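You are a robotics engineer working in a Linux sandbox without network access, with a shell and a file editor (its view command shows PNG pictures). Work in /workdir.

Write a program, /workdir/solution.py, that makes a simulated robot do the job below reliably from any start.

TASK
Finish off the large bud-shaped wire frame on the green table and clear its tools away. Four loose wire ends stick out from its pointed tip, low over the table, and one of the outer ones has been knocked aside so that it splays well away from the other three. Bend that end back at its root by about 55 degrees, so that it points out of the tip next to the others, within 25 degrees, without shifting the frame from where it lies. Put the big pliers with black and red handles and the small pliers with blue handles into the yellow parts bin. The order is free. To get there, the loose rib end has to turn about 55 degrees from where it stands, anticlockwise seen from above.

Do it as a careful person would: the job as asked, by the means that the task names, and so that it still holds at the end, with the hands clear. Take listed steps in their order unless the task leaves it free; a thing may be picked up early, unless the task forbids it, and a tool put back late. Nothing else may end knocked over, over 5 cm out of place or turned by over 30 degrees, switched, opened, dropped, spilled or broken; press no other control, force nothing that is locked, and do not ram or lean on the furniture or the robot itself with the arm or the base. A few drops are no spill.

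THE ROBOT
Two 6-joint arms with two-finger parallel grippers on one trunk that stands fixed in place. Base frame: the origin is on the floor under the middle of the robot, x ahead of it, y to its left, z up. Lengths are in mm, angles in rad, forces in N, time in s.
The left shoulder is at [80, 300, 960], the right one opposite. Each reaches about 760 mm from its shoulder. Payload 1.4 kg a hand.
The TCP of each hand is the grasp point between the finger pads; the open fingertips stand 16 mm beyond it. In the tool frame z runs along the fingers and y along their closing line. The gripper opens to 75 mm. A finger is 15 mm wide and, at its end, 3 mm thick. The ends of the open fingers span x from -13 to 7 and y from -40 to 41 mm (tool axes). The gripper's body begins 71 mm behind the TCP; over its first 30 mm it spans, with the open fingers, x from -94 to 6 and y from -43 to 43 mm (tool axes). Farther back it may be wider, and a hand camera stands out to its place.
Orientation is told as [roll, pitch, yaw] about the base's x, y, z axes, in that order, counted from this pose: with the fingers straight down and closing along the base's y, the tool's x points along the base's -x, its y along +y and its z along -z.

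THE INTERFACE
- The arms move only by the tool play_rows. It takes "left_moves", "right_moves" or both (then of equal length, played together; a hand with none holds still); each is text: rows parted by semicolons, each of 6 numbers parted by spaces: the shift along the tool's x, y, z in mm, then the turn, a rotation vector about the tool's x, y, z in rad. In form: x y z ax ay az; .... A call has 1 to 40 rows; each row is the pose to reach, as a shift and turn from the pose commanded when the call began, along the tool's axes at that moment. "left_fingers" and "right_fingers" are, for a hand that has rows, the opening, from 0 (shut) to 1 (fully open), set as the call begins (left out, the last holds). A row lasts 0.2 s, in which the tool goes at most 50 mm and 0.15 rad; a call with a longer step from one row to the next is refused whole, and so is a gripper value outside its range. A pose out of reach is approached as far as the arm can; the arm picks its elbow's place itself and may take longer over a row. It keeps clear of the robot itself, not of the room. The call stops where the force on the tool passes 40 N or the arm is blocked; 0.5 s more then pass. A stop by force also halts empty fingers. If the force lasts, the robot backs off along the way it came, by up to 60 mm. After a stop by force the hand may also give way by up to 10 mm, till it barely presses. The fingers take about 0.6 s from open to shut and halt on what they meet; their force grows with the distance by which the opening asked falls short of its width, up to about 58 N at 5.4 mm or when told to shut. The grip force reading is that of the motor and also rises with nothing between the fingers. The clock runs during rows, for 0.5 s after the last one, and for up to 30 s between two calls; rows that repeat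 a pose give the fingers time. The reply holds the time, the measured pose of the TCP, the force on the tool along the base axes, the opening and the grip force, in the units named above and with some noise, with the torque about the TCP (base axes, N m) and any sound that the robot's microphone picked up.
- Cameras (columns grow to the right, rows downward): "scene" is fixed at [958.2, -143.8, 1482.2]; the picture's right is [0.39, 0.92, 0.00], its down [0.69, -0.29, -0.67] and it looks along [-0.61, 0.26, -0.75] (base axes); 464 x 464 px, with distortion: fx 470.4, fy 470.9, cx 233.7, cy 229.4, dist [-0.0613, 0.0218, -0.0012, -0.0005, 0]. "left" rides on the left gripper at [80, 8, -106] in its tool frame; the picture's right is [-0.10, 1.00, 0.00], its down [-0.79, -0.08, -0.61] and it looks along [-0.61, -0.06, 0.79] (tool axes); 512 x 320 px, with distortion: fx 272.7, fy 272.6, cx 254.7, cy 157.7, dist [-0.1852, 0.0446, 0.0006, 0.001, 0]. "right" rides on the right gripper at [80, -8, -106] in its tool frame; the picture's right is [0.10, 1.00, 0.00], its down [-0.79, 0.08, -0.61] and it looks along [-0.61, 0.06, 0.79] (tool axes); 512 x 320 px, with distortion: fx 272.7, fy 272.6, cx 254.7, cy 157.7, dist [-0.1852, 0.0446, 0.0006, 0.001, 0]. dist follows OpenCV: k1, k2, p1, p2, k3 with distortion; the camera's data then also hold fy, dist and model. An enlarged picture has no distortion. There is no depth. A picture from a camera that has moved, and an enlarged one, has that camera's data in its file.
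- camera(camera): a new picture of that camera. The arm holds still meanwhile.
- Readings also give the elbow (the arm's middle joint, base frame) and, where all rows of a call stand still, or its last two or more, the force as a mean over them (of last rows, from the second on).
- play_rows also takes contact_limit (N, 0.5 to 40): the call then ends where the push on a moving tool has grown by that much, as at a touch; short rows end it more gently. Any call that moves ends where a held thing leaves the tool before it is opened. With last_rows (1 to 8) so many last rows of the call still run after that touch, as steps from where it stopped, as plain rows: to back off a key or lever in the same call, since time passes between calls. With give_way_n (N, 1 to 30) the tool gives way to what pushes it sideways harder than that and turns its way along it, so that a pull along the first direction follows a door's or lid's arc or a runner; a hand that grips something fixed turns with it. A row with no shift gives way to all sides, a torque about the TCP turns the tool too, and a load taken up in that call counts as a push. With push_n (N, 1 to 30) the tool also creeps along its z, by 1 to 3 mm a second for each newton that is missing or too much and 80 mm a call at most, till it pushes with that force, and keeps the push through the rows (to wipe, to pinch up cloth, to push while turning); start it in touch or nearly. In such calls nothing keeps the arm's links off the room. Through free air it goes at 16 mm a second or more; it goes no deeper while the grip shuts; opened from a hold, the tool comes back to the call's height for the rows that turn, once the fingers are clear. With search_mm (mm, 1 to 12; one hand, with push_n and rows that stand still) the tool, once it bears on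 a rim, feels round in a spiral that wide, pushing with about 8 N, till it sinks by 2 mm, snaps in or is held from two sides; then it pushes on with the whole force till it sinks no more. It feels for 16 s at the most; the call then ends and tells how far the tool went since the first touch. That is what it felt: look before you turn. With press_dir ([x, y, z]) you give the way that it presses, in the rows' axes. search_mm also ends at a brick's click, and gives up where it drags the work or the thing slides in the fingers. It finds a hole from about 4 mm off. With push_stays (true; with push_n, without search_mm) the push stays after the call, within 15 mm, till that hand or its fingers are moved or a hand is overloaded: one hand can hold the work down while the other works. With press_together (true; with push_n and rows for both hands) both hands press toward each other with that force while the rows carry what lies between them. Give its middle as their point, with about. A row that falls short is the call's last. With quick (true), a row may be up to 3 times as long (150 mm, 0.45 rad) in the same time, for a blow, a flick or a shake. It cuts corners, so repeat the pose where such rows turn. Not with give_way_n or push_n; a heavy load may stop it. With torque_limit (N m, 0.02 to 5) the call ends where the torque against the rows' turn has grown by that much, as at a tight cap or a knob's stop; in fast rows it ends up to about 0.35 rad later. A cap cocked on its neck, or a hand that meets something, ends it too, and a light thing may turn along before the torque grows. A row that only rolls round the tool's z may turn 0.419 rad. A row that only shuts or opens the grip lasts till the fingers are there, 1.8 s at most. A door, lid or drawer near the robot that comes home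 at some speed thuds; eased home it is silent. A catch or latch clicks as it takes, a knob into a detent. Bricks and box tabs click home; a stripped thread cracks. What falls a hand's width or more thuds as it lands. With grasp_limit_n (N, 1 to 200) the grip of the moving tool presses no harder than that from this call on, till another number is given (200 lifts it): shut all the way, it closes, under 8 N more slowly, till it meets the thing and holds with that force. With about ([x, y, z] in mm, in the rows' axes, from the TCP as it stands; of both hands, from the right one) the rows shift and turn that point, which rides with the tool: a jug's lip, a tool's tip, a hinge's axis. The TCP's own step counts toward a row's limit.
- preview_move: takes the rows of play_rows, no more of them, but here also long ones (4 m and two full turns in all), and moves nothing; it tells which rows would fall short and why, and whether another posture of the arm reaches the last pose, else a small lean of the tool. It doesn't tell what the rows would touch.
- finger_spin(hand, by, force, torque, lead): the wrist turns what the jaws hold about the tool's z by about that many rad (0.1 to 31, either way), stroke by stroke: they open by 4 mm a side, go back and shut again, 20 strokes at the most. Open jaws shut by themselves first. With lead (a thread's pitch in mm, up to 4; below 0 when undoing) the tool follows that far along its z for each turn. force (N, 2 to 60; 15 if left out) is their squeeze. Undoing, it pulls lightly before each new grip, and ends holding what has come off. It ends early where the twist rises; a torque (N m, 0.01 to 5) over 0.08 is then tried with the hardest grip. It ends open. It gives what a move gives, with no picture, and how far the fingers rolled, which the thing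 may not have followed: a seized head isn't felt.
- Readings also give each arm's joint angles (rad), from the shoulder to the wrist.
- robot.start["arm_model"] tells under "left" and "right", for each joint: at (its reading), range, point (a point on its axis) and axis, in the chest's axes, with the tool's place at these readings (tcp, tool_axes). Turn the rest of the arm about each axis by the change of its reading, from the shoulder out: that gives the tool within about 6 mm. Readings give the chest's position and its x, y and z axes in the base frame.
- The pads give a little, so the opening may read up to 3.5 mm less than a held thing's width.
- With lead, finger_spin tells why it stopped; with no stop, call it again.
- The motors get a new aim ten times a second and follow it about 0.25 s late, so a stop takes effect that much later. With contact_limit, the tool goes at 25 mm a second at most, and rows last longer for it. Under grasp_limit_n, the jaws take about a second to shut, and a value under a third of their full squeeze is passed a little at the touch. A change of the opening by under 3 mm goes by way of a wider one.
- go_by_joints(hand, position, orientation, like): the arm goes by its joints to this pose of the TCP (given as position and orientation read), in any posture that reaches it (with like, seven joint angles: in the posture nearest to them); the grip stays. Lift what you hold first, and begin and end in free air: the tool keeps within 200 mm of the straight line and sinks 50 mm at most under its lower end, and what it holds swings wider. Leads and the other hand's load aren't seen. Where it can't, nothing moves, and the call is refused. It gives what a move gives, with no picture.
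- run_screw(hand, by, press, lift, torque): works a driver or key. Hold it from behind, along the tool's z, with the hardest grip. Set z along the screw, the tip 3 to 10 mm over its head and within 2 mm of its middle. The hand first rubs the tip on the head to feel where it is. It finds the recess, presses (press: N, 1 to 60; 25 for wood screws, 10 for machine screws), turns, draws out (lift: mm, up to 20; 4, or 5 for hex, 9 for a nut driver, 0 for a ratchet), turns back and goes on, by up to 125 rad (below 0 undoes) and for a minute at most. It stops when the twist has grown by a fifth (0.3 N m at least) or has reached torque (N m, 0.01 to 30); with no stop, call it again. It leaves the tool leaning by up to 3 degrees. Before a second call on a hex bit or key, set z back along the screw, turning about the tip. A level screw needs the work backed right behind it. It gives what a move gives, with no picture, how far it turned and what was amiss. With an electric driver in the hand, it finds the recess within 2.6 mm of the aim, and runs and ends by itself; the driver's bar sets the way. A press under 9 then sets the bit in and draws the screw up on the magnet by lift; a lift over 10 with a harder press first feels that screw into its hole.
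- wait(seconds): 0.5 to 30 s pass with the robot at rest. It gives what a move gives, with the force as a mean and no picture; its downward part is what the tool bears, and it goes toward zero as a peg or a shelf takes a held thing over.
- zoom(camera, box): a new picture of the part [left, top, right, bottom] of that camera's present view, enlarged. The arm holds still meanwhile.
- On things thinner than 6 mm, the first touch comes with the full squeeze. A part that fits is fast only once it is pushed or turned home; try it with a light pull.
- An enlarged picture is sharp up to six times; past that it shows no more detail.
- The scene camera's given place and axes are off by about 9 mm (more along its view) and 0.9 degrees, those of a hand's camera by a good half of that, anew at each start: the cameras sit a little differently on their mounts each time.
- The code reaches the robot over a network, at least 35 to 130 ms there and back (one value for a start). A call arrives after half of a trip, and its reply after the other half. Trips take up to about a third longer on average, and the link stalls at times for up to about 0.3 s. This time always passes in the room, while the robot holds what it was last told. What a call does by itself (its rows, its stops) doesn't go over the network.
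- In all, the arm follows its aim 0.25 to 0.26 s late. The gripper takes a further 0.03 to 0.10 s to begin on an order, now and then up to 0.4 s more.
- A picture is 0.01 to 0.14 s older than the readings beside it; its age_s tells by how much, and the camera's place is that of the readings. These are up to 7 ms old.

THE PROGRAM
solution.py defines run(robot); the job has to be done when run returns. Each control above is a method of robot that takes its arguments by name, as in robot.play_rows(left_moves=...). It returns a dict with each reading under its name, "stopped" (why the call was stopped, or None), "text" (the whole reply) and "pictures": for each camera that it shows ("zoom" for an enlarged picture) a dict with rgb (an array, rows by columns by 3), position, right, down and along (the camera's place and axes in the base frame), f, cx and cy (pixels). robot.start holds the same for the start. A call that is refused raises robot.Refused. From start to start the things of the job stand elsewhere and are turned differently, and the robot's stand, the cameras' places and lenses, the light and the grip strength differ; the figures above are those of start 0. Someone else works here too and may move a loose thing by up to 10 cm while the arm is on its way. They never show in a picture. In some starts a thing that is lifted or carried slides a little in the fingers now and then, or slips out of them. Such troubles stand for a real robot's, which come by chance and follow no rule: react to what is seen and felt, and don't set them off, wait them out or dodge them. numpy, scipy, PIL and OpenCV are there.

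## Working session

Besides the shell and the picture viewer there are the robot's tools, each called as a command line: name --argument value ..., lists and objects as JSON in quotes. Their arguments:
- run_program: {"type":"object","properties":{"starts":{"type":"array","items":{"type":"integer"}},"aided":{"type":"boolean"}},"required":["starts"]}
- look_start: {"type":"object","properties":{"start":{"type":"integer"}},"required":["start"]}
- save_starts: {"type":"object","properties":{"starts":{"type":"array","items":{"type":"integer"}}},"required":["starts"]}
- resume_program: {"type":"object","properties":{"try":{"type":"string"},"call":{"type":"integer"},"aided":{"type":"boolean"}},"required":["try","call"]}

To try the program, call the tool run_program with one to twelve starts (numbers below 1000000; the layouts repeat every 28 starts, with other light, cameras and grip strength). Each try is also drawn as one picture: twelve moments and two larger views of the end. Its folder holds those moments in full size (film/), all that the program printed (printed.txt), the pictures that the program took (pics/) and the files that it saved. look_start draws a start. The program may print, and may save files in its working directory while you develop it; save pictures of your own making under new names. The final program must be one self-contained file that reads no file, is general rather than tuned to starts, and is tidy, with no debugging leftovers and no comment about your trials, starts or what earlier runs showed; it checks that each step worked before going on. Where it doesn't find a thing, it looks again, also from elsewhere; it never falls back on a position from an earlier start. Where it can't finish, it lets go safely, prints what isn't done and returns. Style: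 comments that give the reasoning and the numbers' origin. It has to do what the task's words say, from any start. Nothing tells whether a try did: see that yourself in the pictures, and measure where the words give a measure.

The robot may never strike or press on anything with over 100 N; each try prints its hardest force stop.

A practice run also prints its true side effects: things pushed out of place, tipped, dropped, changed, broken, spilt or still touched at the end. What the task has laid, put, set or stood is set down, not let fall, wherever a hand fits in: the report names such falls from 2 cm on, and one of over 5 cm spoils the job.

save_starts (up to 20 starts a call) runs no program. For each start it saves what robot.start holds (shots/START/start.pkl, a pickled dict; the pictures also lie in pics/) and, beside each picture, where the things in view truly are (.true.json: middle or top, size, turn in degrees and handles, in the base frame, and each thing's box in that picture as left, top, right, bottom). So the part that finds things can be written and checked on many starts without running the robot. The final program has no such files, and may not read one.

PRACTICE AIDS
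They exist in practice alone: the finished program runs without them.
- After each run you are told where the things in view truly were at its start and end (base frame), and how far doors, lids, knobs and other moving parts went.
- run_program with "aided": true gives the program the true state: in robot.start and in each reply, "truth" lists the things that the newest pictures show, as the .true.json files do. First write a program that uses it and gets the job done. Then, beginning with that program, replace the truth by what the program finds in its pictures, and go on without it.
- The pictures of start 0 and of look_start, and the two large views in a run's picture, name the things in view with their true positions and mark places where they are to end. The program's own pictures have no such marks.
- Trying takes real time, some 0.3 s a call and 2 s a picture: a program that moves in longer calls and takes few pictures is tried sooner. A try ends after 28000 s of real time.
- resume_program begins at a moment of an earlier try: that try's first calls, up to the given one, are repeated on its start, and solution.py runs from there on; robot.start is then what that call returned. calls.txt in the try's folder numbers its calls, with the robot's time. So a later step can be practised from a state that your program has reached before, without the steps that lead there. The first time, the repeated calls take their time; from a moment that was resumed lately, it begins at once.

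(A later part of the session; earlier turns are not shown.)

```bash
cd /workdir/dev; cat src/g_see.py src/g_things.py
```

```text
# ---------------------------------------------------------------- looking

def zoomed(robot, name, camera, points, least):
    """An enlarged view round the points, of at least that share of the picture's width."""
    lens = robot.start["pictures"][name]
    local = inside_of(camera, points)
    flat = local[:, :2] / np.maximum(local[:, 2:], 20)
    squared = np.minimum(dot(flat, flat), 1.5)[:, None]
    k1, k2 = lens["dist"][:2]
    pixels = flat * (1 + k1 * squared + k2 * squared ** 2) * lens["f"] + [lens["cx"], lens["cy"]]
    size = np.array(lens["rgb"].shape[1::-1])
    low, high = np.clip([pixels.min(0), pixels.max(0)], 0, size)
    half = size * np.clip(((high - low) / size).max(), least, 0.98) / 2
    middle = np.clip((low + high) / 2, half, size - half - 1)
    box = [int(n) for n in np.r_[middle - half, middle + half]]
    return View(robot.zoom(camera=name, box=box)["pictures"]["zoom"])


def around(middle, reach):
    return middle + reach * grid([-1, 1], [-1, 1], [0])


def frame_wires(frame):
    return carry(frame, WIRE), WIRE_WAY @ frame[:3, :3].T


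def find_frame(robot, wide):
    """The frame's pose, and the correction that puts the scene camera right relative to it."""
    view = View(wide)
    wires = Wires(view, 800)
    contrast = wires.contrast(2.5)
    places = grid(np.arange(450, 900, 6), np.arange(-150, 400, 6), [TABLE])
    for yaws in np.radians([0]), np.radians(np.arange(-40, 41, 4)):
        guesses = []
        for yaw in yaws:
            points = WIRE[::6] @ turn(Z, yaw).T
            score = sample(contrast, view.project(places[:, None] + points)[0]).mean(1)
            for _ in range(5):
                best = places[score.argmax()]
                score[np.linalg.norm(places - best, axis=1) < 15] = -1
                frame = lying(*best[:2], yaw)
                guesses.append((*wires.align(*frame_wires(frame), view.pose)[:2], frame))
        for _, camera, frame in sorted(guesses, key=lambda guess: -guess[0])[:2]:
            close = zoomed(robot, "scene", view.pose, carry(frame, WIRE), 0.3)
            close_wires = Wires(close, 800)
            lens = np.linalg.inv(view.pose) @ close.pose
            share, camera, _ = close_wires.align(*frame_wires(frame), camera @ lens)
            share, camera, _ = close_wires.align(*frame_wires(frame), camera)
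            print("scene share", round(share, 2))  # DBG
            if share > 0.2:
                # The picture fixes the camera relative to the frame. Of the base frame it says
                # nothing, so keep the camera's given place and heading over the table.
                camera = camera @ np.linalg.inv(lens)
                back = pose(0 * Z, turn(Z, twist_between(camera, view.pose)[2]))
                back[:2, 3] = (view.pose - back @ camera)[:2, 3]
                return back @ frame, back @ camera @ np.linalg.inv(view.pose)
    return None


def register(view, frame, doubt):
    """Lay the frame's model on a view whose pose is in doubt by that twist. Returns the seen
    wires, the camera's true pose and the information on it, or None."""
    points, ways = frame_wires(frame)
    pixels, depth = view.project(points)
    half = np.array(view.rgb.shape[1::-1]) / 2
    near = (depth > 50) & (np.abs(pixels - half) < half + 0.1 * view.f).all(1)
    if near.sum() < 200:
        return None
    points, ways, depth = points[near], ways[near], depth[near]
    distance = np.percentile(depth, 30)
    wires = Wires(view, distance)
    tilt = np.linalg.norm(doubt[:3])
    reach = min(1.5 * tilt + 1.5 * np.linalg.norm(doubt[3:]) / distance, 0.2)
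    contrast = wires.contrast(2.5)
    sight = unit(points.mean(0) - view.pose[:3, 3])
    results = [wires.align(points, ways, view.pose)]
    for roll in np.radians([0] if tilt < 0.02 else np.arange(-6, 7, 2)):
        rolled = nudged(view.pose, np.r_[roll * sight, 0, 0, 0])
        for part in points[depth < 1.2 * distance], points[::2]:
            results.append(wires.align(points, ways, wires.slide(part, rolled, reach, contrast)))
    share, camera, information = wires.align(points, ways, max(results, key=lambda r: r[0])[1])
    print("reg %.2f" % share, np.round(twist_between(view.pose, camera) * ([57] * 3 + [1] * 3)).astype(int).tolist(), end=" ")  # DBG
    return (wires, camera, information) if share > 0.25 else None


def fit_fingers(shots, mount):
    """The shift of the fingers that lays their outline on edges in pictures at several openings,
    and the share of it that does."""
    # Traced in pictures: the pad's far edge, the tip, and the finger's back.
    outline = along_line([(-20, 0, 3.3), (-6, 0, 16.3), (3.6, 0, 16), (4, 2.5, 16), (2.8, 8, -10),
                          (4.6, 10.5, -19)], 2)
    fingers = []
    for view, opening in shots:
        # The root of the brightness makes an edge in the shade count as much as a lit one.
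        slopes = np.gradient(np.sqrt(blur(view.rgb, 1.2) + 5), axis=(1, 0))
        for side in 1, -1:
            points = (outline + Y * opening / 2) * [1, side, 1]
            ways = unit(np.gradient(view.project(points, mount)[0], axis=0))
            fingers.append((view, points, ways, slopes))

    def cost(shifts):
        shares = []
        for view, points, ways, slopes in fingers:
            pixels = view.project(points + shifts[:, None], mount)[0].astype(np.float32)
            du, dv = (cv2.remap(slope, pixels, None, cv2.INTER_LINEAR) for slope in slopes)
            shares.append(np.tanh(np.linalg.norm(du * ways[:, 1:] - dv * ways[:, :1], axis=-1)))
        return -np.mean(shares, (0, 2))
    shift, least = search(cost, [-16] * 3, [16] * 3, 25000, 10)
    return shift, -least


def without_hand(view, mount, opening):
    """Strike out the pixels that show the hand: both fingers, and the slide between their roots."""
    fingers = HAND[HAND[:, 4] != 0]
    pixels = view.project(fingers[:, :3] + opening * fingers[:, 4:] * Y, mount)[0].astype(np.int32)
    hand = np.zeros(view.valid.shape, np.uint8)
    for part in fingers[:, 4] > 0, fingers[:, 4] < 0, fingers[:, 0] < -75:
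        cv2.fillConvexPoly(hand, cv2.convexHull(pixels[part]), 1)
    view.valid &= cv2.dilate(hand, disc(9)) == 0
    return view


class Eye:
    """A hand's camera. Each look at the frame also teaches the arm where it truly is."""

    def __init__(self, arm):
        self.arm, self.room = arm, arm.room
        self.mount = np.linalg.inv(arm.read_pose) @ View(arm.robot.start["pictures"][arm.name]).pose
        self.knows_fingers = False

    @property
    def camera(self):
        return self.arm.misreading.true(self.arm.read_pose) @ self.mount

    def look(self):
        """The colours of the whole picture, placed where the camera truly is."""
        arm = self.arm
        arm.rest()
        view = View(arm.robot.camera(camera=arm.name)["pictures"][arm.name])
        view.pose = self.camera
        return Colours(without_hand(view, np.linalg.inv(arm.fingers) @ self.mount,
                                    arm.reading("grip_width")))

    def study(self, points, least):
        """The wires round these points and the camera's pose in the frame's axes; None if the
        frame doesn't show. Only an enlarged picture is sharp enough for that."""
        arm, frame = self.arm, self.room.frame
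        arm.rest()
        view = zoomed(arm.robot, arm.name, self.camera, points, least)
        mount = np.linalg.inv(arm.read_pose) @ view.pose
        view.pose = arm.misreading.true(arm.read_pose) @ mount
        doubt = arm.misreading.doubt(arm.read_pose)
        found = register(view, frame, np.sqrt(np.diag(doubt)))
        if not found:
            return None
        wires, camera, information = found
        # The camera's twist, told about the TCP, with 0.1 degrees and 0.5 mm for the model.
        shift = np.eye(6)
        shift[3:, :3] = np.cross(arm.pose[:3, 3] - camera[:3, 3], np.eye(3))
        noise = (shift @ np.linalg.inv(information + 1e-4 * np.eye(6)) @ shift.T
                 + np.diag(np.repeat([0.002, 0.5], 3) ** 2))
        hand = camera @ np.linalg.inv(mount)
        surprise = twist_between(arm.misreading.true(arm.read_pose), hand)
        print("chi %.0f" % (surprise @ np.linalg.solve(doubt + noise, surprise)), end=" ")  # DBG
        if surprise @ np.linalg.solve(doubt + noise, surprise) > 60:
            return None  # so far from all that is known that the model lies on the wrong wires
        arm.misreading.learn(arm.read_pose, hand, noise)
        return wires, np.linalg.inv(frame) @ camera

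    def find_fingers(self):
        """The camera sits some millimetres off its given place; the fingers show by how much."""
        arm, shots = self.arm, []
        for opening in 20, OPEN:
            arm.grip(opening)
            view = zoomed(arm.robot, arm.name, self.mount, grid([-3], [-55, 55], [-10, 35]), 0.3)
            shots.append((view, arm.reading("grip_width")))
        shift, share = fit_fingers(shots, self.mount)
        print("fingers", shift, round(share, 2))  # DBG
        self.knows_fingers = share > 0.45
        if self.knows_fingers:
            arm.fingers = pose(shift)

    def vantages(self, target, distance, margin, count=5000):
        """Free poses from which the target shows just past the fingertips, the nearest first."""
        arm = self.arm
        swing = np.arctan2(*(target - arm.base)[1::-1])
        axes = (turn(Z, DICE.normal(swing, 0.4, count))
                @ turn(Y, np.pi - DICE.uniform(-0.2, 1.3, count))
                @ turn(X, DICE.normal(0, 0.3, count)) @ turn(Z, DICE.uniform(-1.8, 1.8, count)))
        rays = unit(DICE.uniform([-0.4, -0.35, 1], [0.4, -0.1, 1], (count, 3)))
        seen = carry(self.mount, rays * DICE.uniform(*distance, (count, 1)))
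        return arm.nearest_free(pose(target - dot(axes, seen[:, None]), axes), margin)

    def stands(self, target, distance, margin, dip, count):
        """Go to one stand after another, and yield there. Each looks down on the target by at
        least dip (rad), and from 0.5 rad aside of all earlier ones."""
        lines = np.zeros((1, 3))
        for _ in range(count):
            poses = self.vantages(target, distance, margin)
            sights = unit(target - (poses @ self.mount)[:, :3, 3])
            good = (sights[:, 2] < -np.sin(dip)) & ((sights @ lines.T).max(1) < np.cos(0.5))
            if good.any():
                lines = np.r_[lines, sights[good][:1]]
                self.arm.go(poses[good][0], margin, step=30)
                yield poses[good][0]

    def calibrate(self):
        """Two studies of the side of the frame that is nearest to this arm; from afar, as the hand
        may be off by some centimetres at first."""
        arm = self.arm
        target = carry(self.room.frame, np.array([-150, 90, 130] if arm.side > 0 else TIP))[0]
        for _ in self.stands(target, (350, 450), 55, 0.55, 6):
            self.study(around(target, 80), 0.55)
            if not self.knows_fingers:
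                self.find_fingers()
            if len(arm.misreading.noises) > 1 and self.knows_fingers:
                return
        if not arm.misreading.noises or not self.knows_fingers:
            raise Trouble(f"the {arm.name} hand's camera can't make out the frame and its fingers")


# ---------------------------------------------------------------- finding the loose things

def ramp(value, zero, one):
    return np.clip((value - zero) / (one - zero), 0, 1).astype(np.float32)


class Colours:
    """How well each pixel of a view matches each colour, from 0 to 1. Ratios of the channels
    hardly change with the light. Typical pixels: cloth 60 140 40, bin 200 160 45 (130 90 10 in
    its shade), wood 190 135 80, red grip 170 55 50, blue grip 45 80 150."""

    def __init__(self, view):
        self.view = view
        red, green, blue = np.moveaxis(blur(view.rgb, 0.8) + 3, -1, 0) * view.valid + 1e-3
        warm = ramp(blue / red, 0.75, 0.6) * ramp(red / green, 0.85, 1.0)
        hue = (green - blue) / np.maximum(red - blue, 1)  # 0 for red, 1 for yellow
        self.cloth = ramp(green / np.maximum(red, blue), 1.1, 1.35)
        self.yellow = warm * ramp(hue, 0.5, 0.6)
        self.wood = warm * ramp(hue, 0.3, 0.4) * ramp(hue, 0.72, 0.62)
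        self.red = ramp(red / np.maximum(green, blue), 1.5, 2.0)
        self.blue = ramp(blue / red, 1.4, 1.9) * ramp(blue / green, 1.1, 1.3)
        # Dark or vivid pixels may be a hand or pliers in front of what is sought.
        lit = ramp(green / np.percentile(green[view.valid], 90), 0.4, 0.6)
        self.pale = lit * (1 - np.maximum(self.red, self.blue))
        self.behind = np.maximum(self.cloth, 0.5 * self.pale)


def box_hits(poses, size, origin, rays):
    """For boxes that stand at these poses: which rays hit them, and where they enter and leave."""
    axes = poses[:, :3, :3].astype(np.float32)
    start = (origin - poses[:, None, :3, 3]).astype(np.float32) @ axes
    ways = rays.astype(np.float32) @ axes + 1e-9
    low, high = ((np.float32(size * corner) - start) / ways for corner in ([-1, -1, 0], 1))
    enter, leave = np.minimum(low, high).max(-1), np.maximum(low, high).min(-1)
    return enter < leave, start + enter[..., None] * ways, start + leave[..., None] * ways


def bin_cover(poses, origin, rays):
    """Which rays meet yellow: not those on the label, nor those that leave over the low front."""
    hit, enter, leave = box_hits(poses, BIN_SIZE, origin, rays)
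    for (x, y, z), half, low, high in ((enter.T, 53, 30, 53), (leave.T, BIN_MOUTH, BIN_FRONT, 999)):
        hit &= ~((y < 0.1 - BIN_SIZE[1]) & (np.abs(x) < half) & (low < z) & (z < high)).T
    return hit


def mandrel_cover(poses, origin, rays):
    return box_hits(poses, MANDREL_SIZE * [0.8, 0.8, 1], origin, rays)[0]


class Outline:
    """Pixels on both sides of the edge of a coloured patch, most of them close to it, to lay a
    solid's outline on."""

    def __init__(self, colours, colour, patch, cover):
        view, self.cover = colours.view, cover
        weights = np.where(patch, 1, -colours.behind * (colour < 0.5))
        apart = sum(ndimage.distance_transform_edt(side) for side in (patch, ~patch))
        chance = (np.abs(weights) / (apart + np.sqrt(patch.sum()) / 30) ** 2).ravel()
        chosen = DICE.choice(patch.size, 1200, p=chance / chance.sum())
        pixels = np.transpose(np.unravel_index(chosen, patch.shape)[::-1])
        self.origin, self.rays = view.pose[:3, 3], view.rays(pixels) @ view.pose[:3, :3].T
        self.wanted = patch.ravel()[chosen]

    def misfit(self, poses):
        """The share of pixels on the wrong side; for many poses at once, a fifth of them do."""
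        few = slice(None, None, 5 if len(poses) > 1000 else 1)
        return (self.cover(poses, self.origin, self.rays[few]) != self.wanted[few]).mean(1)

    def fit(self, near, reach, swivel):
        """The best pose within reach and swivel of near. Its height may be off by a little, as
        the camera's is; a step from near costs a little, which settles what the view leaves open."""
        def poses(steps):
            return near @ lying(*steps.T[:2], steps[:, 3], steps[:, 2])

        def cost(steps):
            return self.misfit(poses(steps)) + 1e-3 * np.abs(steps[:, :3]) @ [4 / reach, 4 / reach, 1]
        limits = np.array([reach, reach, 12, swivel])
        step = search(cost, -limits, limits, 4000, 10)[0]
        return poses(step[None])[0], self.misfit(poses(step[None]))[0]


def patches(colours, colour, size):
    """Patches of a colour that could be a solid of this size on the table, the largest first, each
    with a rough pose. Closing bridges the wires in front of it."""
    view = colours.view
    mask = cv2.morphologyEx((colour > 0.5).astype(np.uint8), cv2.MORPH_OPEN, disc(3))
    count, labels, stats, middles = cv2.connectedComponentsWithStats(mask)
    places = view.on_plane(middles, TABLE + size[2] / 2)
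    scales = view.f / np.maximum(view.project(places)[1], 1)
    shares = stats[:, cv2.CC_STAT_AREA] / scales ** 2 / (2 * size[1] * size[2])
    good = (shares > 0.03) & (np.abs(places[:, :2] - [500, 100]) < [400, 650]).all(1)
    good[0] = False
    for k in np.argsort(-shares * good)[:min(good.sum(), 3)]:
        if shares[k] > 0.15:
            parts = good & (np.linalg.norm(places - places[k], axis=1) < 1.5 * size[1])
            yield parts[labels], lying(*places[k, :2], 0)


def see_bin(room, colours):
    """Note where the bin stands; whether most of it showed. Right fits misplace 2 to 16 % of the
    outline's pixels. Where the view doesn't tell its two ends apart, they stay as they were."""
    for patch, rough in patches(colours, colours.yellow, BIN_SIZE):
        outline = Outline(colours, colours.yellow, patch, bin_cover)
        best, misfit = outline.fit(rough, 110, np.pi)
        if room.bin is not None:
            near, still = outline.fit(room.bin, 30, 0.15)
            best = near if still < misfit + 0.02 else best
        fits = [outline.fit(lying(*best[:2, 3], heading(best) + flip), 15, 0.1)
                for flip in (0, np.pi)]
        (found, misfit), (other, worse) = sorted(fits, key=lambda fit: fit[1])
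        corners = colours.view.project(carry(found, BIN_SIZE * grid([-1, 1], [-1, 1], [0, 1])))[0]
        whole = sample(colours.view.valid.astype(np.float32), corners).sum() > 4.5
        print("bin %.3f %.3f" % (misfit, worse), whole, found[:3, 3].round(), round(np.degrees(heading(found))), end=" ")  # DBG
        if misfit < 0.2 and (whole or room.bin is None):
            sure = whole and worse - misfit > 0.03
            turned = room.bin is not None and found[:3, 1] @ room.bin[:3, 1] < 0
            room.move_bin(other if turned and not sure else found)
            room.knows_front |= sure
            return whole
    return False


def follow_bin(room, colours):
    """From right over the bin only a part of it shows, so it is only sought close to where it was.
    Whether it is there."""
    for patch, _ in patches(colours, colours.yellow, BIN_SIZE):
        outline = Outline(colours, colours.yellow, patch, bin_cover)
        found, misfit = outline.fit(lying(*room.bin[:2, 3], heading(room.bin)), 40, 0.2)
        print("bin %.3f" % misfit, found[:3, 3].round(), end=" ")  # DBG
        if misfit < 0.12:
            room.move_bin(found)
            return True
    return False


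def see_mandrel(room, colours):
    """Note where the mandrel stands, if it shows. The bin's shaded walls look like wood too, and
    right fits misplace less than 15 % of the outline."""
    for patch, rough in patches(colours, colours.wood, MANDREL_SIZE):
        if room.bin is None or apart(rough, room.bin) > 250:
            found, misfit = Outline(colours, colours.wood, patch, mandrel_cover).fit(rough, 50, 0.8)
            print("mandrel %.3f" % misfit, found[:2, 3].round(), end=" ")  # DBG
            if misfit < 0.15:
                room.mandrel = found
                return


class Pliers:
    """A pair of pliers. Its axes sit half way along it, at half its thickness; x points to the
    jaws. Both pairs have the same outline, the blue one at 0.8 of the size."""

    # One half of the big pair from the jaw's tip to the handle's end, traced in pictures, as
    # balls: x, y, radius. The rivet is at x = 50 and the grips begin at x = 28.
    HALF = along_line([(101, 1, 3.5), (85, 5, 6.5), (65, 7, 8), (45, 6, 7.5), (33, 9.5, 4.5),
                       (26, 11.5, 7.5), (-7, 19, 7.5), (-30, 22.5, 7.5), (-50, 23, 7.5),
                       (-70, 22, 7.3), (-98, 18, 7)], 6)
    RIVET, WIDEST = 50 * X, 0.58  # they open by up to 32 degrees

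    def __init__(self, name, scale, colour, coloured_to):
        self.name, self.scale, self.colour = name, scale, colour
        self.rest = 9.5 * scale  # height of its middle when it lies
        self.pose, self.spread, self.stowed = None, 0.05, False
        # A pattern of points and their weights for two maps, "not the ground" and the grips'
        # colour: for each, the mean over the pliers less the mean beside them.
        x, y, radius = self.HALF.T
        aside = np.multiply.outer([0, -0.55, 0.55, -1.45, 1.45], radius)
        points = np.stack([x + 0 * aside, y + aside], -1).reshape(-1, 2)
        on = np.repeat([True] * 3 + [False] * 2, len(x))
        kept = on | (points[:, 1] > 2)
        ends = grid([106.5, 108, 110], [0, 2, 4]), grid([-107, -108.5, -110], [15, 18, 21])
        points = np.vstack([points[kept], *ends])
        on = np.r_[on[kept], [False] * 18]
        coloured = on & (points[:, 0] < 26) & (points[:, 0] > coloured_to)
        plain = ~coloured & (~on | (points[:, 0] > -45))
        self.pattern = points
        self.weights = np.tile([on / on.sum() - ~on / (~on).sum(),
                                coloured / coloured.sum() - plain / plain.sum()], 2) / 2

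    def opened(self, half, spread):
        """Points of one half as those of both, with the pliers opened by spread (rad)."""
        ray = half[:, 0] - self.RIVET[0] + 1j * half[:, 1]
        ray = ray * np.exp(0.5j * np.multiply.outer(spread, np.sign(ray.real)))
        halves = [np.stack([ray.real, side * ray.imag, 0 * ray.real], -1) for side in (1, -1)]
        return self.scale * (self.RIVET + np.concatenate(halves, -2))

    def balls(self, spread):
        return self.opened(self.HALF[::-2], spread), self.scale * np.tile(self.HALF[::-2, 2], 2)

    def boxes(self):
        """One round the handles and one round the jaws."""
        boxes = [[(-38, 0, 0), (67, 31 + 65 * self.spread, 9.5)],
                 [(66, 0, 0), (39, 15 + 15 * self.spread, 9.5)]]
        return placed(self.pose, self.scale * np.array(boxes))

    def flat(self, T):
        """That pose, laid on the table."""
        return lying(*T[:2, 3], heading(T), TABLE + self.rest)

    def bow(self, side, spread):
        """Axes in the bow of the handle on that side (1 or -1; 0 is between the two)."""
        swung = pose(self.scale * self.RIVET, turn(Z, -side * spread / 2))
        return swung @ pose(self.scale * (np.multiply.outer(side, 22.7 * Y) - 86 * X))

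    def maps(self, colours):
        grips = getattr(colours, self.colour)
        ground = np.maximum.reduce([colours.cloth, colours.yellow, colours.pale])
        return np.where(colours.view.valid, 0.5 - ground, 0), grips

    def fit(self, colours, near, swivels, reaches, side=0):
        """The best pose with a bow within these turns about, and shifts along, the axes of near;
        its spread; and its score, which is 2 for a perfect match."""
        maps = self.maps(colours)
        limits = np.r_[swivels, reaches]

        def poses(steps):
            bows = near @ pose(steps[..., 3:6], rot(steps[..., :3]))
            return bows @ np.linalg.inv(self.bow(side, steps[..., 6]))

        def cost(steps):
            points = carry(poses(steps), self.opened(self.pattern, steps[:, 6]))
            pixels = colours.view.project(points)[0].astype(np.float32)
            score = sum(cv2.remap(image, pixels, None, cv2.INTER_LINEAR) @ weights
                        for image, weights in zip(maps, self.weights))
            return np.abs(steps[:, :6]) @ np.repeat([0.1, 0.001], 3) - score
        step, least = search(cost, np.r_[-limits, 0], np.r_[limits, self.WIDEST], 6000, 12)
        return poses(step), step[6], -least

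    def find(self, colours):
        """Like fit, but anywhere on the table: the pattern slides over a map of it, at all
        headings and three spreads."""
        step, height = 3, TABLE + self.rest
        xs, ys = np.arange(150, 800, step), np.arange(-450, 800, step)
        places = grid(xs, ys, [height]).reshape(len(xs), len(ys), 3)
        pixels = colours.view.project(places)[0].astype(np.float32)
        flats = [blur(cv2.remap(image, pixels, None, cv2.INTER_LINEAR), 0.8)
                 for image in self.maps(colours)]
        guesses = []
        for yaw, spread in grid(np.radians(np.arange(0, 360, 5)), [0.05, 0.28, 0.5]):
            points = self.opened(self.pattern, spread) @ turn(Z, yaw).T
            cells = np.round(points / step).astype(int) + 44
            score = 0
            for flat, weights in zip(flats, self.weights):
                kernel = np.zeros((89, 89), np.float32)
                np.add.at(kernel, (cells[:, 0], cells[:, 1]), weights)
                score = score + cv2.filter2D(flat, -1, kernel, borderType=cv2.BORDER_CONSTANT)
            guesses.append((score.max(), pose(places.reshape(-1, 3)[score.argmax()], turn(Z, yaw))))
        near = max(guesses, key=lambda guess: guess[0])[1]
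        return self.fit(colours, near @ self.bow(0, 0), [0, 0, 0.12], [12, 12, 10])
```

```bash
cd /workdir/dev; cat src/h_bend.py src/i_plan.py
```

```text
# ---------------------------------------------------------------- bending the wire end

PAD_POINT = np.array([-7.0, 0.0, 0.0])  # 11 mm or more inside every edge of the pad
# The end is to turn by 55 degrees, give or take 25. It springs back by about 4.
GOAL_TURN, ENOUGH_TURN, SPRING_BACK = np.radians([53, 43, 4])
HOOP, HOOP_WAY = np.array([-206.0, 48.0, 158.0]), unit(np.array([0.05, -0.72, 0.69]))


def pad_axes(shape):
    """Axes of a pad that lies flat against the wire's last link, square to its path: x down the
    hinge, y against the push, z towards the root."""
    corners = end_corners(shape)
    way = unit(corners[3] - corners[2])
    push = unit(np.cross(HINGE, way))
    return np.array([np.cross(push, way), -push, -way]).T


def touch(shape, axes, depth, shut):
    """Lay the +y finger's pad against the wire, its middle that deep along it from the tip. For
    each of the tool's axes: the TCP's place if the fingers were shut, and the gap that the wire
    takes up."""
    corners = end_corners(shape)
    middle = corners[3] + np.outer(depth, pad_axes(shape)[:, 2])
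    wire = (along_line(corners[:0:-1], 2) - middle[:, None]) @ axes + PAD_POINT
    x, y, z = np.moveaxis(wire, -1, 0)
    y = y + shut[:, None] * (6 - 0.21 * z)
    y = np.where((x < 6) & (z < 17) & (x > z - 24), y, np.nan)
    behind = np.nanmax(y, 1) + 1
    return middle - axes @ PAD_POINT + behind[:, None] * axes[:, :, 1], behind - np.nanmin(y, 1) + 1


def stroke_poses(frame, shape, sweep, choices, steps):
    """A choice is the pad's dip towards the table, the fingers' swivel in its plane, the wire's
    slant to it half way, the gap, the depth, and the ways in and out. Gives the poses (one in
    free air at either end), and what speaks against each choice."""
    dip, swivel, slant, gap, depth, *ways = choices.T
    pad = pad_axes(shape + X * sweep / 2) @ turn(Z, dip)
    axes = pad @ turn(X, slant) @ turn(Y, swivel)
    back = axes[:, :, 1]
    places, taken = map(np.array, zip(*(touch(shape + X * share * sweep, axes, depth, gap == 0)
                                        for share in np.linspace(0, 1, steps))))
    places = places - gap[:, None] / 2 * back
    spare = np.where(gap == 0, 20, gap - taken.max(0))
    first, last = places[[0, -1]] + np.clip(spare / 2, 0, 10)[:, None] * back
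    way_in, way_out = (-(pad @ turn(Y, -way))[:, :, 0] * 32 for way in ways)
    places = np.array([first + way_in, first, *places[1:], last, last + way_out])
    askew = np.arccos(np.cos(dip) * np.cos(np.abs(slant) + sweep / 2))
    against = (askew / 0.55) ** 4 + (np.maximum(20 - spare, 0) / 3.5) ** 2 + ((10 - depth) / 5) ** 2
    return frame @ pose(places, axes), against


def from_neat_ends(frame, poses, gap):
    """How near the fingers come to the other ends, which could slip between HAND's balls."""
    ends = carry(frame, wire_points(NEAT_ENDS, 5)[0])
    x, y, z = np.moveaxis(carry(np.linalg.inv(poses), ends), -1, 0)
    y = np.abs(y) - gap[:, None] / 2
    return np.max([x - 6, z - 16, 0.7 * (z - 26 - x), -y, y - 6 + 0.21 * z], 0).min((0, 2))


def plan_stroke(arm, shape, sweep):
    def cost(choices):
        poses, against = stroke_poses(arm.room.frame, shape, sweep, choices, 3)
        able = np.flatnonzero((arm.reach(poses[2]) > 0.04) & (against < 60))
        able = able[arm.reach(poses[:, able]).min(0) > 0.04] if len(able) else able
        room = np.full(len(choices), -99.0)
        if len(able):
            room[able] = arm.roominess(poses[:, able], choices[able, 3]).min(0)
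            against[able] += 8 * np.maximum(0.3 - arm.reach(poses[:, able]).min(0), 0)
            against[able] += short_of(from_neat_ends(arm.room.frame, poses[:, able], choices[able, 3]), 13, 1.5)
        return against + (np.maximum(22 - room, 0) / 4) ** 2
    plans = [search(cost, [-0.7, 0, -0.7, least, 0, 0, 0], [0.7, 1.4, 0.7, most, 14, 1.4, 1.4], 3000, 8)
             for least, most in ((0, 0), (14, 50))]
    return min(plans, key=lambda plan: plan[1])


def fit_shape(sights, usual, low, high):
    """The shape of the splayed end, with a turn between low and high, that best meets the wires
    in these views; and for each view, how much of it shows there (1 at the most). A point counts
    by the length that it shows, and not at all in front of a rib or where the cloth is hidden."""
    ribs = [cKDTree(unit(WIRE - camera[:3, 3])) for _, camera in sights]

    def evidence(shapes):
        corners = end_corners(shapes)
        links = np.diff(corners, axis=1)[:, 1:, None]
        points = (corners[:, 1:3, None] + links * np.linspace(0.08, 0.96, 9)[:, None])
        ways, points = unit(links + 0 * points).reshape(-1, 3), points.reshape(-1, 3)
        for (wires, camera), known in zip(sights, ribs):
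            seen, fit, _, _ = wires.match(points, ways, camera, 1.2)
            rays = unit(points - camera[:3, 3])
            seen &= known.query(rays, distance_upper_bound=0.01)[0] > 0.01
            shown = seen * np.linalg.norm(np.cross(rays, ways), axis=1)
            yield (shown * (fit - 0.25) / 0.75).reshape(len(shapes), -1).mean(1)

    def cost(shapes):
        return 1.2 * np.abs(shapes - usual)[:, 1:].sum(1) - sum(evidence(shapes))
    shape, _ = search(cost, np.r_[low, usual[1:] - 0.3], np.r_[high, usual[1:] + 0.3], 8000)
    return shape, np.ravel(list(evidence(shape[None])))


class Holder:
    """Holds the light frame by a hoop with the left hand, or bending would drag it along."""

    def __init__(self, eye):
        self.eye, self.arm = eye, eye.arm
        # The fingers close across the hoop, and lean by 35 degrees to come from outside the frame.
        across = unit(np.cross(HOOP_WAY, X))
        axes = np.array([-HOOP_WAY, np.cross(across, HOOP_WAY), -across]).T @ turn(X, -0.61)
        self.grip = eye.room.frame @ pose(HOOP - axes @ [-3, 0, 4], axes)

    def hold(self):
        arm, grip = self.arm, self.grip
        arm.grip(26)  # narrow enough for the meshes on either side of the hoop
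        seen = 0
        for stand in grip @ pose(np.outer([170, 110, 45], -Z)):
            if arm.clearance(stand) > 10:
                arm.go(stand, 25)
                seen += bool(self.eye.study(around(grip[:3, 3], 80), 0.6))
        if not seen:
            raise Trouble("the frame's hoop isn't where it was")
        arm.settle(grip @ pose(-30 * Z))
        arm.in_frame = True
        arm.glide(grip, step=5)
        arm.settle(grip, 1.5)
        arm.grip(0, grasp_limit_n=15)
        print("held", arm.reading("grip_width"), arm.reading("grasp_force"), twist_between(grip, arm.pose)[3:])  # DBG
        self.check()

    def check(self):
        """The hoop is a bundle of wires about 6 mm thick."""
        arm = self.arm
        arm.rest()
        if not 1.5 < arm.reading("grip_width") < 14 or apart(arm.pose, self.grip) > 15:
            raise Trouble("the left hand doesn't hold the frame's hoop")


class Bender:
    """Bends the splayed end back with the right hand."""

    def __init__(self, eye):
        self.eye, self.arm, self.room = eye, eye.arm, eye.room
        self.target = carry(self.room.frame, TIP)[0]
        self.stands, self.sights = [], []

    def study(self):
        sight = self.eye.study(around(self.target, 55), 0.4)
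        if sight:
            self.sights.append(sight)
        return sight

    def measure(self, less, more):
        """Find the end's shape in the sights, at most that much less or more turned than thought."""
        usual = self.room.end
        shape, shares = fit_shape(self.sights, usual, usual[0] - less, usual[0] + more)
        print("shape", np.degrees(shape), shares * 10)  # DBG
        if shares.sum() < 0.25:
            raise Trouble("the splayed wire end can't be made out")
        self.room.end = shape

    def review(self, less, more):
        """Look from two sides; where possible from earlier stands, as the arm is well known there."""
        self.sights = []
        self.stands.reverse()
        for stand in self.stands[:]:
            self.arm.go(stand, 30)
            if not self.study():
                self.stands = []
        if len(self.stands) < 2:
            self.stands = []
            for stand in self.eye.stands(self.target, (240, 320), 35, 0.58, 6):
                if self.study():
                    self.stands.append(stand)
                if len(self.stands) == 2:
                    break
        if len(self.sights) < 2:
            raise Trouble("the frame's tip can't be seen from two sides")
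        self.measure(less, more)

    def plan(self):
        """All of the rest in one stroke, or a half or a third of it, which may leave more room."""
        shape, self.room.end = self.room.end, None
        left = GOAL_TURN - shape[0]
        sweeps = [left / k + SPRING_BACK for k in (1, 2, 3) if k == 1 or left / k > np.radians(8)]
        plans = [(*plan_stroke(self.arm, shape, sweep), sweep) for sweep in sweeps]
        self.room.end = shape
        choice, price, sweep = min(plans, key=lambda plan: plan[1] + 4 * left / plan[2])
        print("plan %.0f deg price %.1f" % (np.degrees(sweep), price), np.degrees(choice[:3]).round(), choice[3:])  # DBG
        if price > 60:
            raise Trouble("the right hand has no room at the wire end")
        return choice[None], sweep

    def stroke(self):
        """Push the end round its root with the flat of a finger; returns by how much at most."""
        arm, room = self.arm, self.room
        choice, sweep = self.plan()
        arm.grip(choice[0, 3])
        # Come in by two halts, each with a look at the frame that corrects the arm.
        entry = stroke_poses(room.frame, room.end, sweep, choice, 3)[0][0, 0]
        halts = pose(entry[:3, 3] + 45 * unit(DICE.normal(size=(200, 3))), entry[:3, :3])
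        arm.go(halts[np.argmax(arm.roominess(halts) - 100 * (arm.reach(halts) < 0.03))], 25)
        seen = bool(self.study())
        arm.go(entry, 15, step=8)
        if not self.study() and not seen:
            raise Trouble("the frame doesn't show from close by")
        self.measure(0.06, 0.06)
        steps = 2 + int(sweep * 70 / 4)  # 4 mm apart, 70 mm from the root
        entry, first, *push, last, away = stroke_poses(room.frame, room.end, sweep, choice, steps)[0][:, 0]
        arm.settle(entry)
        arm.settle(nudged(entry, twist_between(entry, first) / 3))
        arm.glide(first, step=4)
        print(" in", twist_between(first, arm.pose)[3:], state(arm.robot))  # DBG
        if apart(arm.pose, first) < 8:
            self.push(np.array(push), sweep)
            arm.glide(last, step=6)
        else:
            away, sweep = entry, 0
        arm.glide(away, step=8)
        print("   out", twist_between(arm.pose, away)[3:])  # DBG
        room.end = room.end + X * sweep
        return sweep

    def push(self, poses, sweep):
        """The soft arm falls behind by some 25 mm before the wire yields, so each call starts
        from where the hand has got to. Much more means that it is caught on something else."""
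        arm, lag = self.arm, np.zeros(6)
        for rows in np.array_split(poses, int(sweep / np.radians(9)) + 1) + 2 * [poses[-1:]]:
            stopped = arm.play(arm.read(np.r_[rows, rows[-1:]]))
            lag += twist_between(arm.pose, rows[-1])
            print("   ", twist_between(arm.pose, rows[-1])[3:].round(), state(arm.robot))  # DBG
            if stopped or np.linalg.norm(lag[3:]) > 55 or apart(arm.pose, poses[-1]) < 3.5:
                break
        # Take the push off in quarters, till the hand follows freely.
        for _ in range(0 if stopped else 4):
            goal = nudged(arm.pose, -lag / 4)
            arm.glide(goal, step=6)
            print("   back", apart(arm.pose, goal).round(1), np.linalg.norm(lag[3:] / 4).round(1), end="")  # DBG
            if apart(arm.pose, goal) < 0.3 * np.linalg.norm(lag[3:] / 4):
                break

    def bend(self, holder):
        self.review(self.room.end[0] + 0.2, 1.3 - self.room.end[0])
        for _ in range(6):
            if self.room.end[0] > ENOUGH_TURN:
                return
            if not holder.arm.in_frame:
                holder.hold()
            holder.check()
            self.review(self.stroke() + 0.1, 0.3)
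            print("end", state(self.arm.robot))  # DBG
        if self.room.end[0] <= ENOUGH_TURN:
            raise Trouble("the wire end doesn't stay bent")


# ---------------------------------------------------------------- planning the pliers' way

# The way down into the bin, in its axes and from the pliers' last place. The big pair has only
# 11 mm to spare in the bin's length, so it passes the high back wall well clear of it, and is
# brought up against that wall before it passes the low front.
OVER_BIN = np.array([(0, -25, 142), (0, -14, 108), (0, 3, 76), (0, 3, 36), (0, 0, 0)])
HOLD_LIMITS = np.array([[-1, 0, -0.6], [1, 1, 0.6]])  # see Hold
BIN_LIMITS = np.array([[-35, -30, 0, -0.5, -0.2, 0.03], [35, 30, 1, 0.5, 0.2, 0.35]])  # see in_bin
HOPELESS = 200  # the price from which a plan isn't worth checking further


class Hold:
    """A hold across a handle (1 or -1) or the head (0), or an array of holds: the end that the
    camera is towards, the hand's pitch and lean, and its place along the pliers from the bow.

    They are carried by the bow of one handle. There the pads bear along a line, and the hand is
    narrow; across both handles, the taper squeezes the pliers out of the fingers."""

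    def __init__(self, pliers, handle, end, pitch, lean=0.0, along=0.0):
        self.pliers, self.handle = pliers, np.sign(handle)
        self.width = pliers.scale * (15 if np.all(handle) else 29)
        self.opening = self.width + 25 * pliers.scale  # the far finger goes between the handles
        axes = turn(Z, np.pi * np.round(end)) @ turn(Y, np.pi + pitch) @ turn(X, lean)
        rise = 9 * np.abs(np.sin(pitch)) + self.opening / 2 * np.abs(np.sin(lean)) - pliers.rest
        tips = np.multiply.outer(rise, Z) + np.multiply.outer(along * pliers.scale, X)
        self.hand = pose(tips - axes @ [-6, 0, 16], axes)  # the fingertips just touch the table
        self.price = (pitch / 0.4) ** 2 + (lean / 0.15) ** 2

    def grip(self, spread=0.0):
        """The hand in the pliers' axes."""
        return self.pliers.bow(self.handle, spread) @ self.hand


def short_of(value, wanted, scale):
    """A price that rises with the square of what is missing."""
    return (np.maximum(wanted - value, 0) / scale) ** 2


def summed(count, *parts):
    """The sum of prices for count choices. Each part is asked only about the choices that are
    still hopeful, which saves most of the work."""
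    price, hopeful = np.zeros(count), np.ones(count, bool)
    for part in parts:
        price[~hopeful] += HOPELESS
        if hopeful.any():
            price[hopeful] += part(hopeful)
        hopeful = price < HOPELESS
    return price


def reach_price(arm, poses):
    """For runs of hand poses (first axis): joints near their limits."""
    reach = arm.reach(poses).min(0)
    return short_of(reach, 0.25, 0.15) + (reach < 0.05) * HOPELESS * (1.05 - reach)


def room_price(arm, poses, opening, for_fingers, for_rest):
    """For runs of hand poses: less room than wanted for the fingers and for the rest of the arm.
    No room at all costs 80. The table doesn't count, as the fingers are to touch it."""
    centres, radii = arm.balls(poses, opening, loaded=False)
    wanted = np.where(radii < 2, for_fingers, for_rest)
    share = ((arm.room.distance(centres) - radii) / wanted).min((0, 2))
    price = short_of(share, 1, 0.25) + short_of(share, 0.4, 0.05)
    return np.minimum(price, 90 + 20 * np.abs(share))


def approach(hands):
    """From hand poses at the table straight up to over the handles, then back along the fingers."""
    return np.array([hands, *(pose(26 * Z) @ hands @ pose(-back * Z) for back in (0, 22, 65))])


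def table_prices(arm, hands, opening):
    """The parts of the price for taking pliers from the table, or laying them there."""
    return (lambda k: reach_price(arm, approach(hands[k])[::3]),
            lambda k: room_price(arm, approach(hands[k])[[0, 1, 3]], opening, 24, 28))


def in_bin(hold, choices):
    """A choice is the place on the bin's floor, the end that the jaws point to, a slant to the
    bin's length, a slope, and a lean that keeps the free handle uphill. Gives the pliers' poses
    in the bin's axes."""
    x, y, end, slant, slope, lean = np.moveaxis(choices, -1, 0)
    axes = turn(Z, np.pi * (np.round(end) - 0.5) + slant) @ turn(Y, slope)
    axes = axes @ turn(X, -hold.handle * lean)
    centres, radii = hold.pliers.balls(0.0)
    lowest = (axes[..., 2, :] @ centres.T - radii).min(-1)
    return pose(np.stack([x, y, BIN_FLOOR - lowest], -1), axes)


def bin_prices(arm, hold, grip, spread, choices):
    """The parts of the price for setting the pliers down in the bin."""
    room, pliers = arm.room, hold.pliers
    ends = in_bin(hold, choices)
    run = room.bin @ pose(OVER_BIN)[:, None] @ ends

    def lying_well(k):
        centres, radii = pliers.balls(spread)
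        centres = carry(run[[1, 4]][:, k], centres) - 4 * room.bin[:3, 1]
        spare = (box_distance(centres, placed(room.bin, BIN_WALLS)) - radii).min((0, 2))
        price = short_of(spare, 6 if pliers.scale == 1 else 16, 2.5) + 100 * short_of(spare, 0, 10)
        return price + ((ends[k, 2, 3] - BIN_FLOOR - pliers.rest) / 8) ** 2

    # Sloping pliers swing level as they are set down, so the hand goes on down to the floor.
    hands = run @ grip
    hands[4, :, 2, 3] -= carry(hands[4], 16 * Z)[:, 0, 2] - room.bin[2, 3] - BIN_FLOOR - 3
    return (lying_well, lambda k: reach_price(arm, hands[[0, 4]][:, k]),
            lambda k: room_price(arm, hands[[1, 3, 4]][:, k], 25, 20, 20))


def plan_stowing(arm, pliers, anywhere):
    """For either handle and either end for the camera: a hold with which the pliers can be set in
    the bin, and its price. They are taken from where they lie, or from anywhere that suits."""
    def cost(choices):
        hold = Hold(pliers, *choices.T[:3])
        parts = bin_prices(arm, hold, hold.grip(), 0.0, choices[:, 3:])
        if not anywhere:
            reaching, roomy = table_prices(arm, pliers.pose @ hold.grip(pliers.spread), hold.opening)
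            parts = reaching, *parts, roomy
        return hold.price + summed(len(choices), *parts)
    plans = []
    for kind in grid([-1, 1], [0, 1]):
        limits = np.c_[HOLD_LIMITS, BIN_LIMITS]
        limits[:, :2] = kind
        choice, price = search(cost, *limits, 5000, 7)
        plans.append((Hold(pliers, *choice[:3]), price))
    return plans


def plan_placing(arm, hold, grip):
    """The pose in the bin's axes for pliers that are already held, and its price."""
    def cost(choices):
        return summed(len(choices), *bin_prices(arm, hold, grip, hold.pliers.spread, choices))
    choice, price = search(cost, *BIN_LIMITS, 8000, 8)
    return in_bin(hold, choice), price


def plan_relay(arm, pliers, next_arm):
    """A hold, and a free spot on the table from which next_arm can take the pliers to the bin; and
    the price of it all."""
    room = arm.room
    holds, prices = zip(*plan_stowing(next_arm, pliers, True))
    next_grips, prices = np.array([hold.grip() for hold in holds]), np.array(prices)

    def cost(choices):
        hold, kind = Hold(pliers, *choices.T[:3]), choices[:, 3].astype(int)
        spots = lying(*choices[:, 4:].T, TABLE + pliers.rest)

        def lying_well(k):
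            centres, radii = pliers.balls(0.1)
            spare = (room.distance(carry(spots[k], centres)) - radii).min(1)
            beyond = room.beyond_table(carry(spots[k], grid([-60, 60], [0], [0]))).max(1)
            return short_of(spare, 25, 5) + short_of(-beyond, 30, 12)
        stages = ((arm, pliers.pose @ hold.grip(pliers.spread)), (arm, spots @ hold.grip()),
                  (next_arm, spots @ next_grips[kind]))
        reaching, roomy = zip(*(table_prices(*stage, hold.opening) for stage in stages))
        price = hold.price + prices[kind] + apart(spots, pliers.pose) / 200
        return price + summed(len(choices), lying_well, *reaching, *roomy)
    limits = np.c_[HOLD_LIMITS, [[0, 220, -250, -4], [3.99, 620, 520, 4]]]
    choice, price = search(cost, *limits, 40000, 10)
    return Hold(pliers, *choice[:3]), lying(*choice[4:], TABLE + pliers.rest), price


def plan_drag(arm, pliers, handle):
    """For pliers that lie too close to something: a hold on that handle or the head, a spot to
    drag them to, and the price. There an upright hand is to have 100 mm of room over the bows."""
    room, (centres, radii) = arm.room, pliers.balls(pliers.spread)
    over_bows = grid([-36 * pliers.scale], [0], [40, 100, 160])

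    def spare(poses):
        return (room.distance(carry(poses, centres)) - radii).min(-1)

    def cost(choices):
        hold = Hold(pliers, handle, *choices.T[:4])
        twists = np.multiply.outer([0, 0.25, 0.6, 1], choices[:, 4:] @ np.eye(6)[2:5])
        way = nudged(pliers.pose, twists)
        hands = way @ hold.grip(pliers.spread)

        def lying_well(k):
            above = room.distance(carry(way[-1, k], over_bows)).min(1)
            beyond = room.beyond_table(carry(way[-1, k], grid([-60, 60], [0], [0]))).max(1)
            on_way = short_of(spare(way[1:, k]).min(0), min(spare(pliers.pose), 15), 2)
            return short_of(above, 100, 15) + short_of(-beyond, 30, 12) + on_way
        stages = zip(*(table_prices(arm, at, hold.opening) for at in hands[[0, -1]]))
        price = hold.price + np.abs(choices[:, 4]) + apart(way[0], way[-1]) / 100
        return price + summed(len(choices), lying_well, *sum(stages, ()))
    along = (-45, 10) if handle else (98, 98)  # the head is widest 98 mm from the bows
    limits = np.c_[[0, 1], [-0.7, 0.7], [-0.45, 0.45], along, [-0.6, 0.6], [-150, 150], [-150, 150]]
    choice, price = search(cost, *limits, 15000, 10)
    return Hold(pliers, handle, *choice[:4]), nudged(pliers.pose, choice[4:] @ np.eye(6)[2:5]), price
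```

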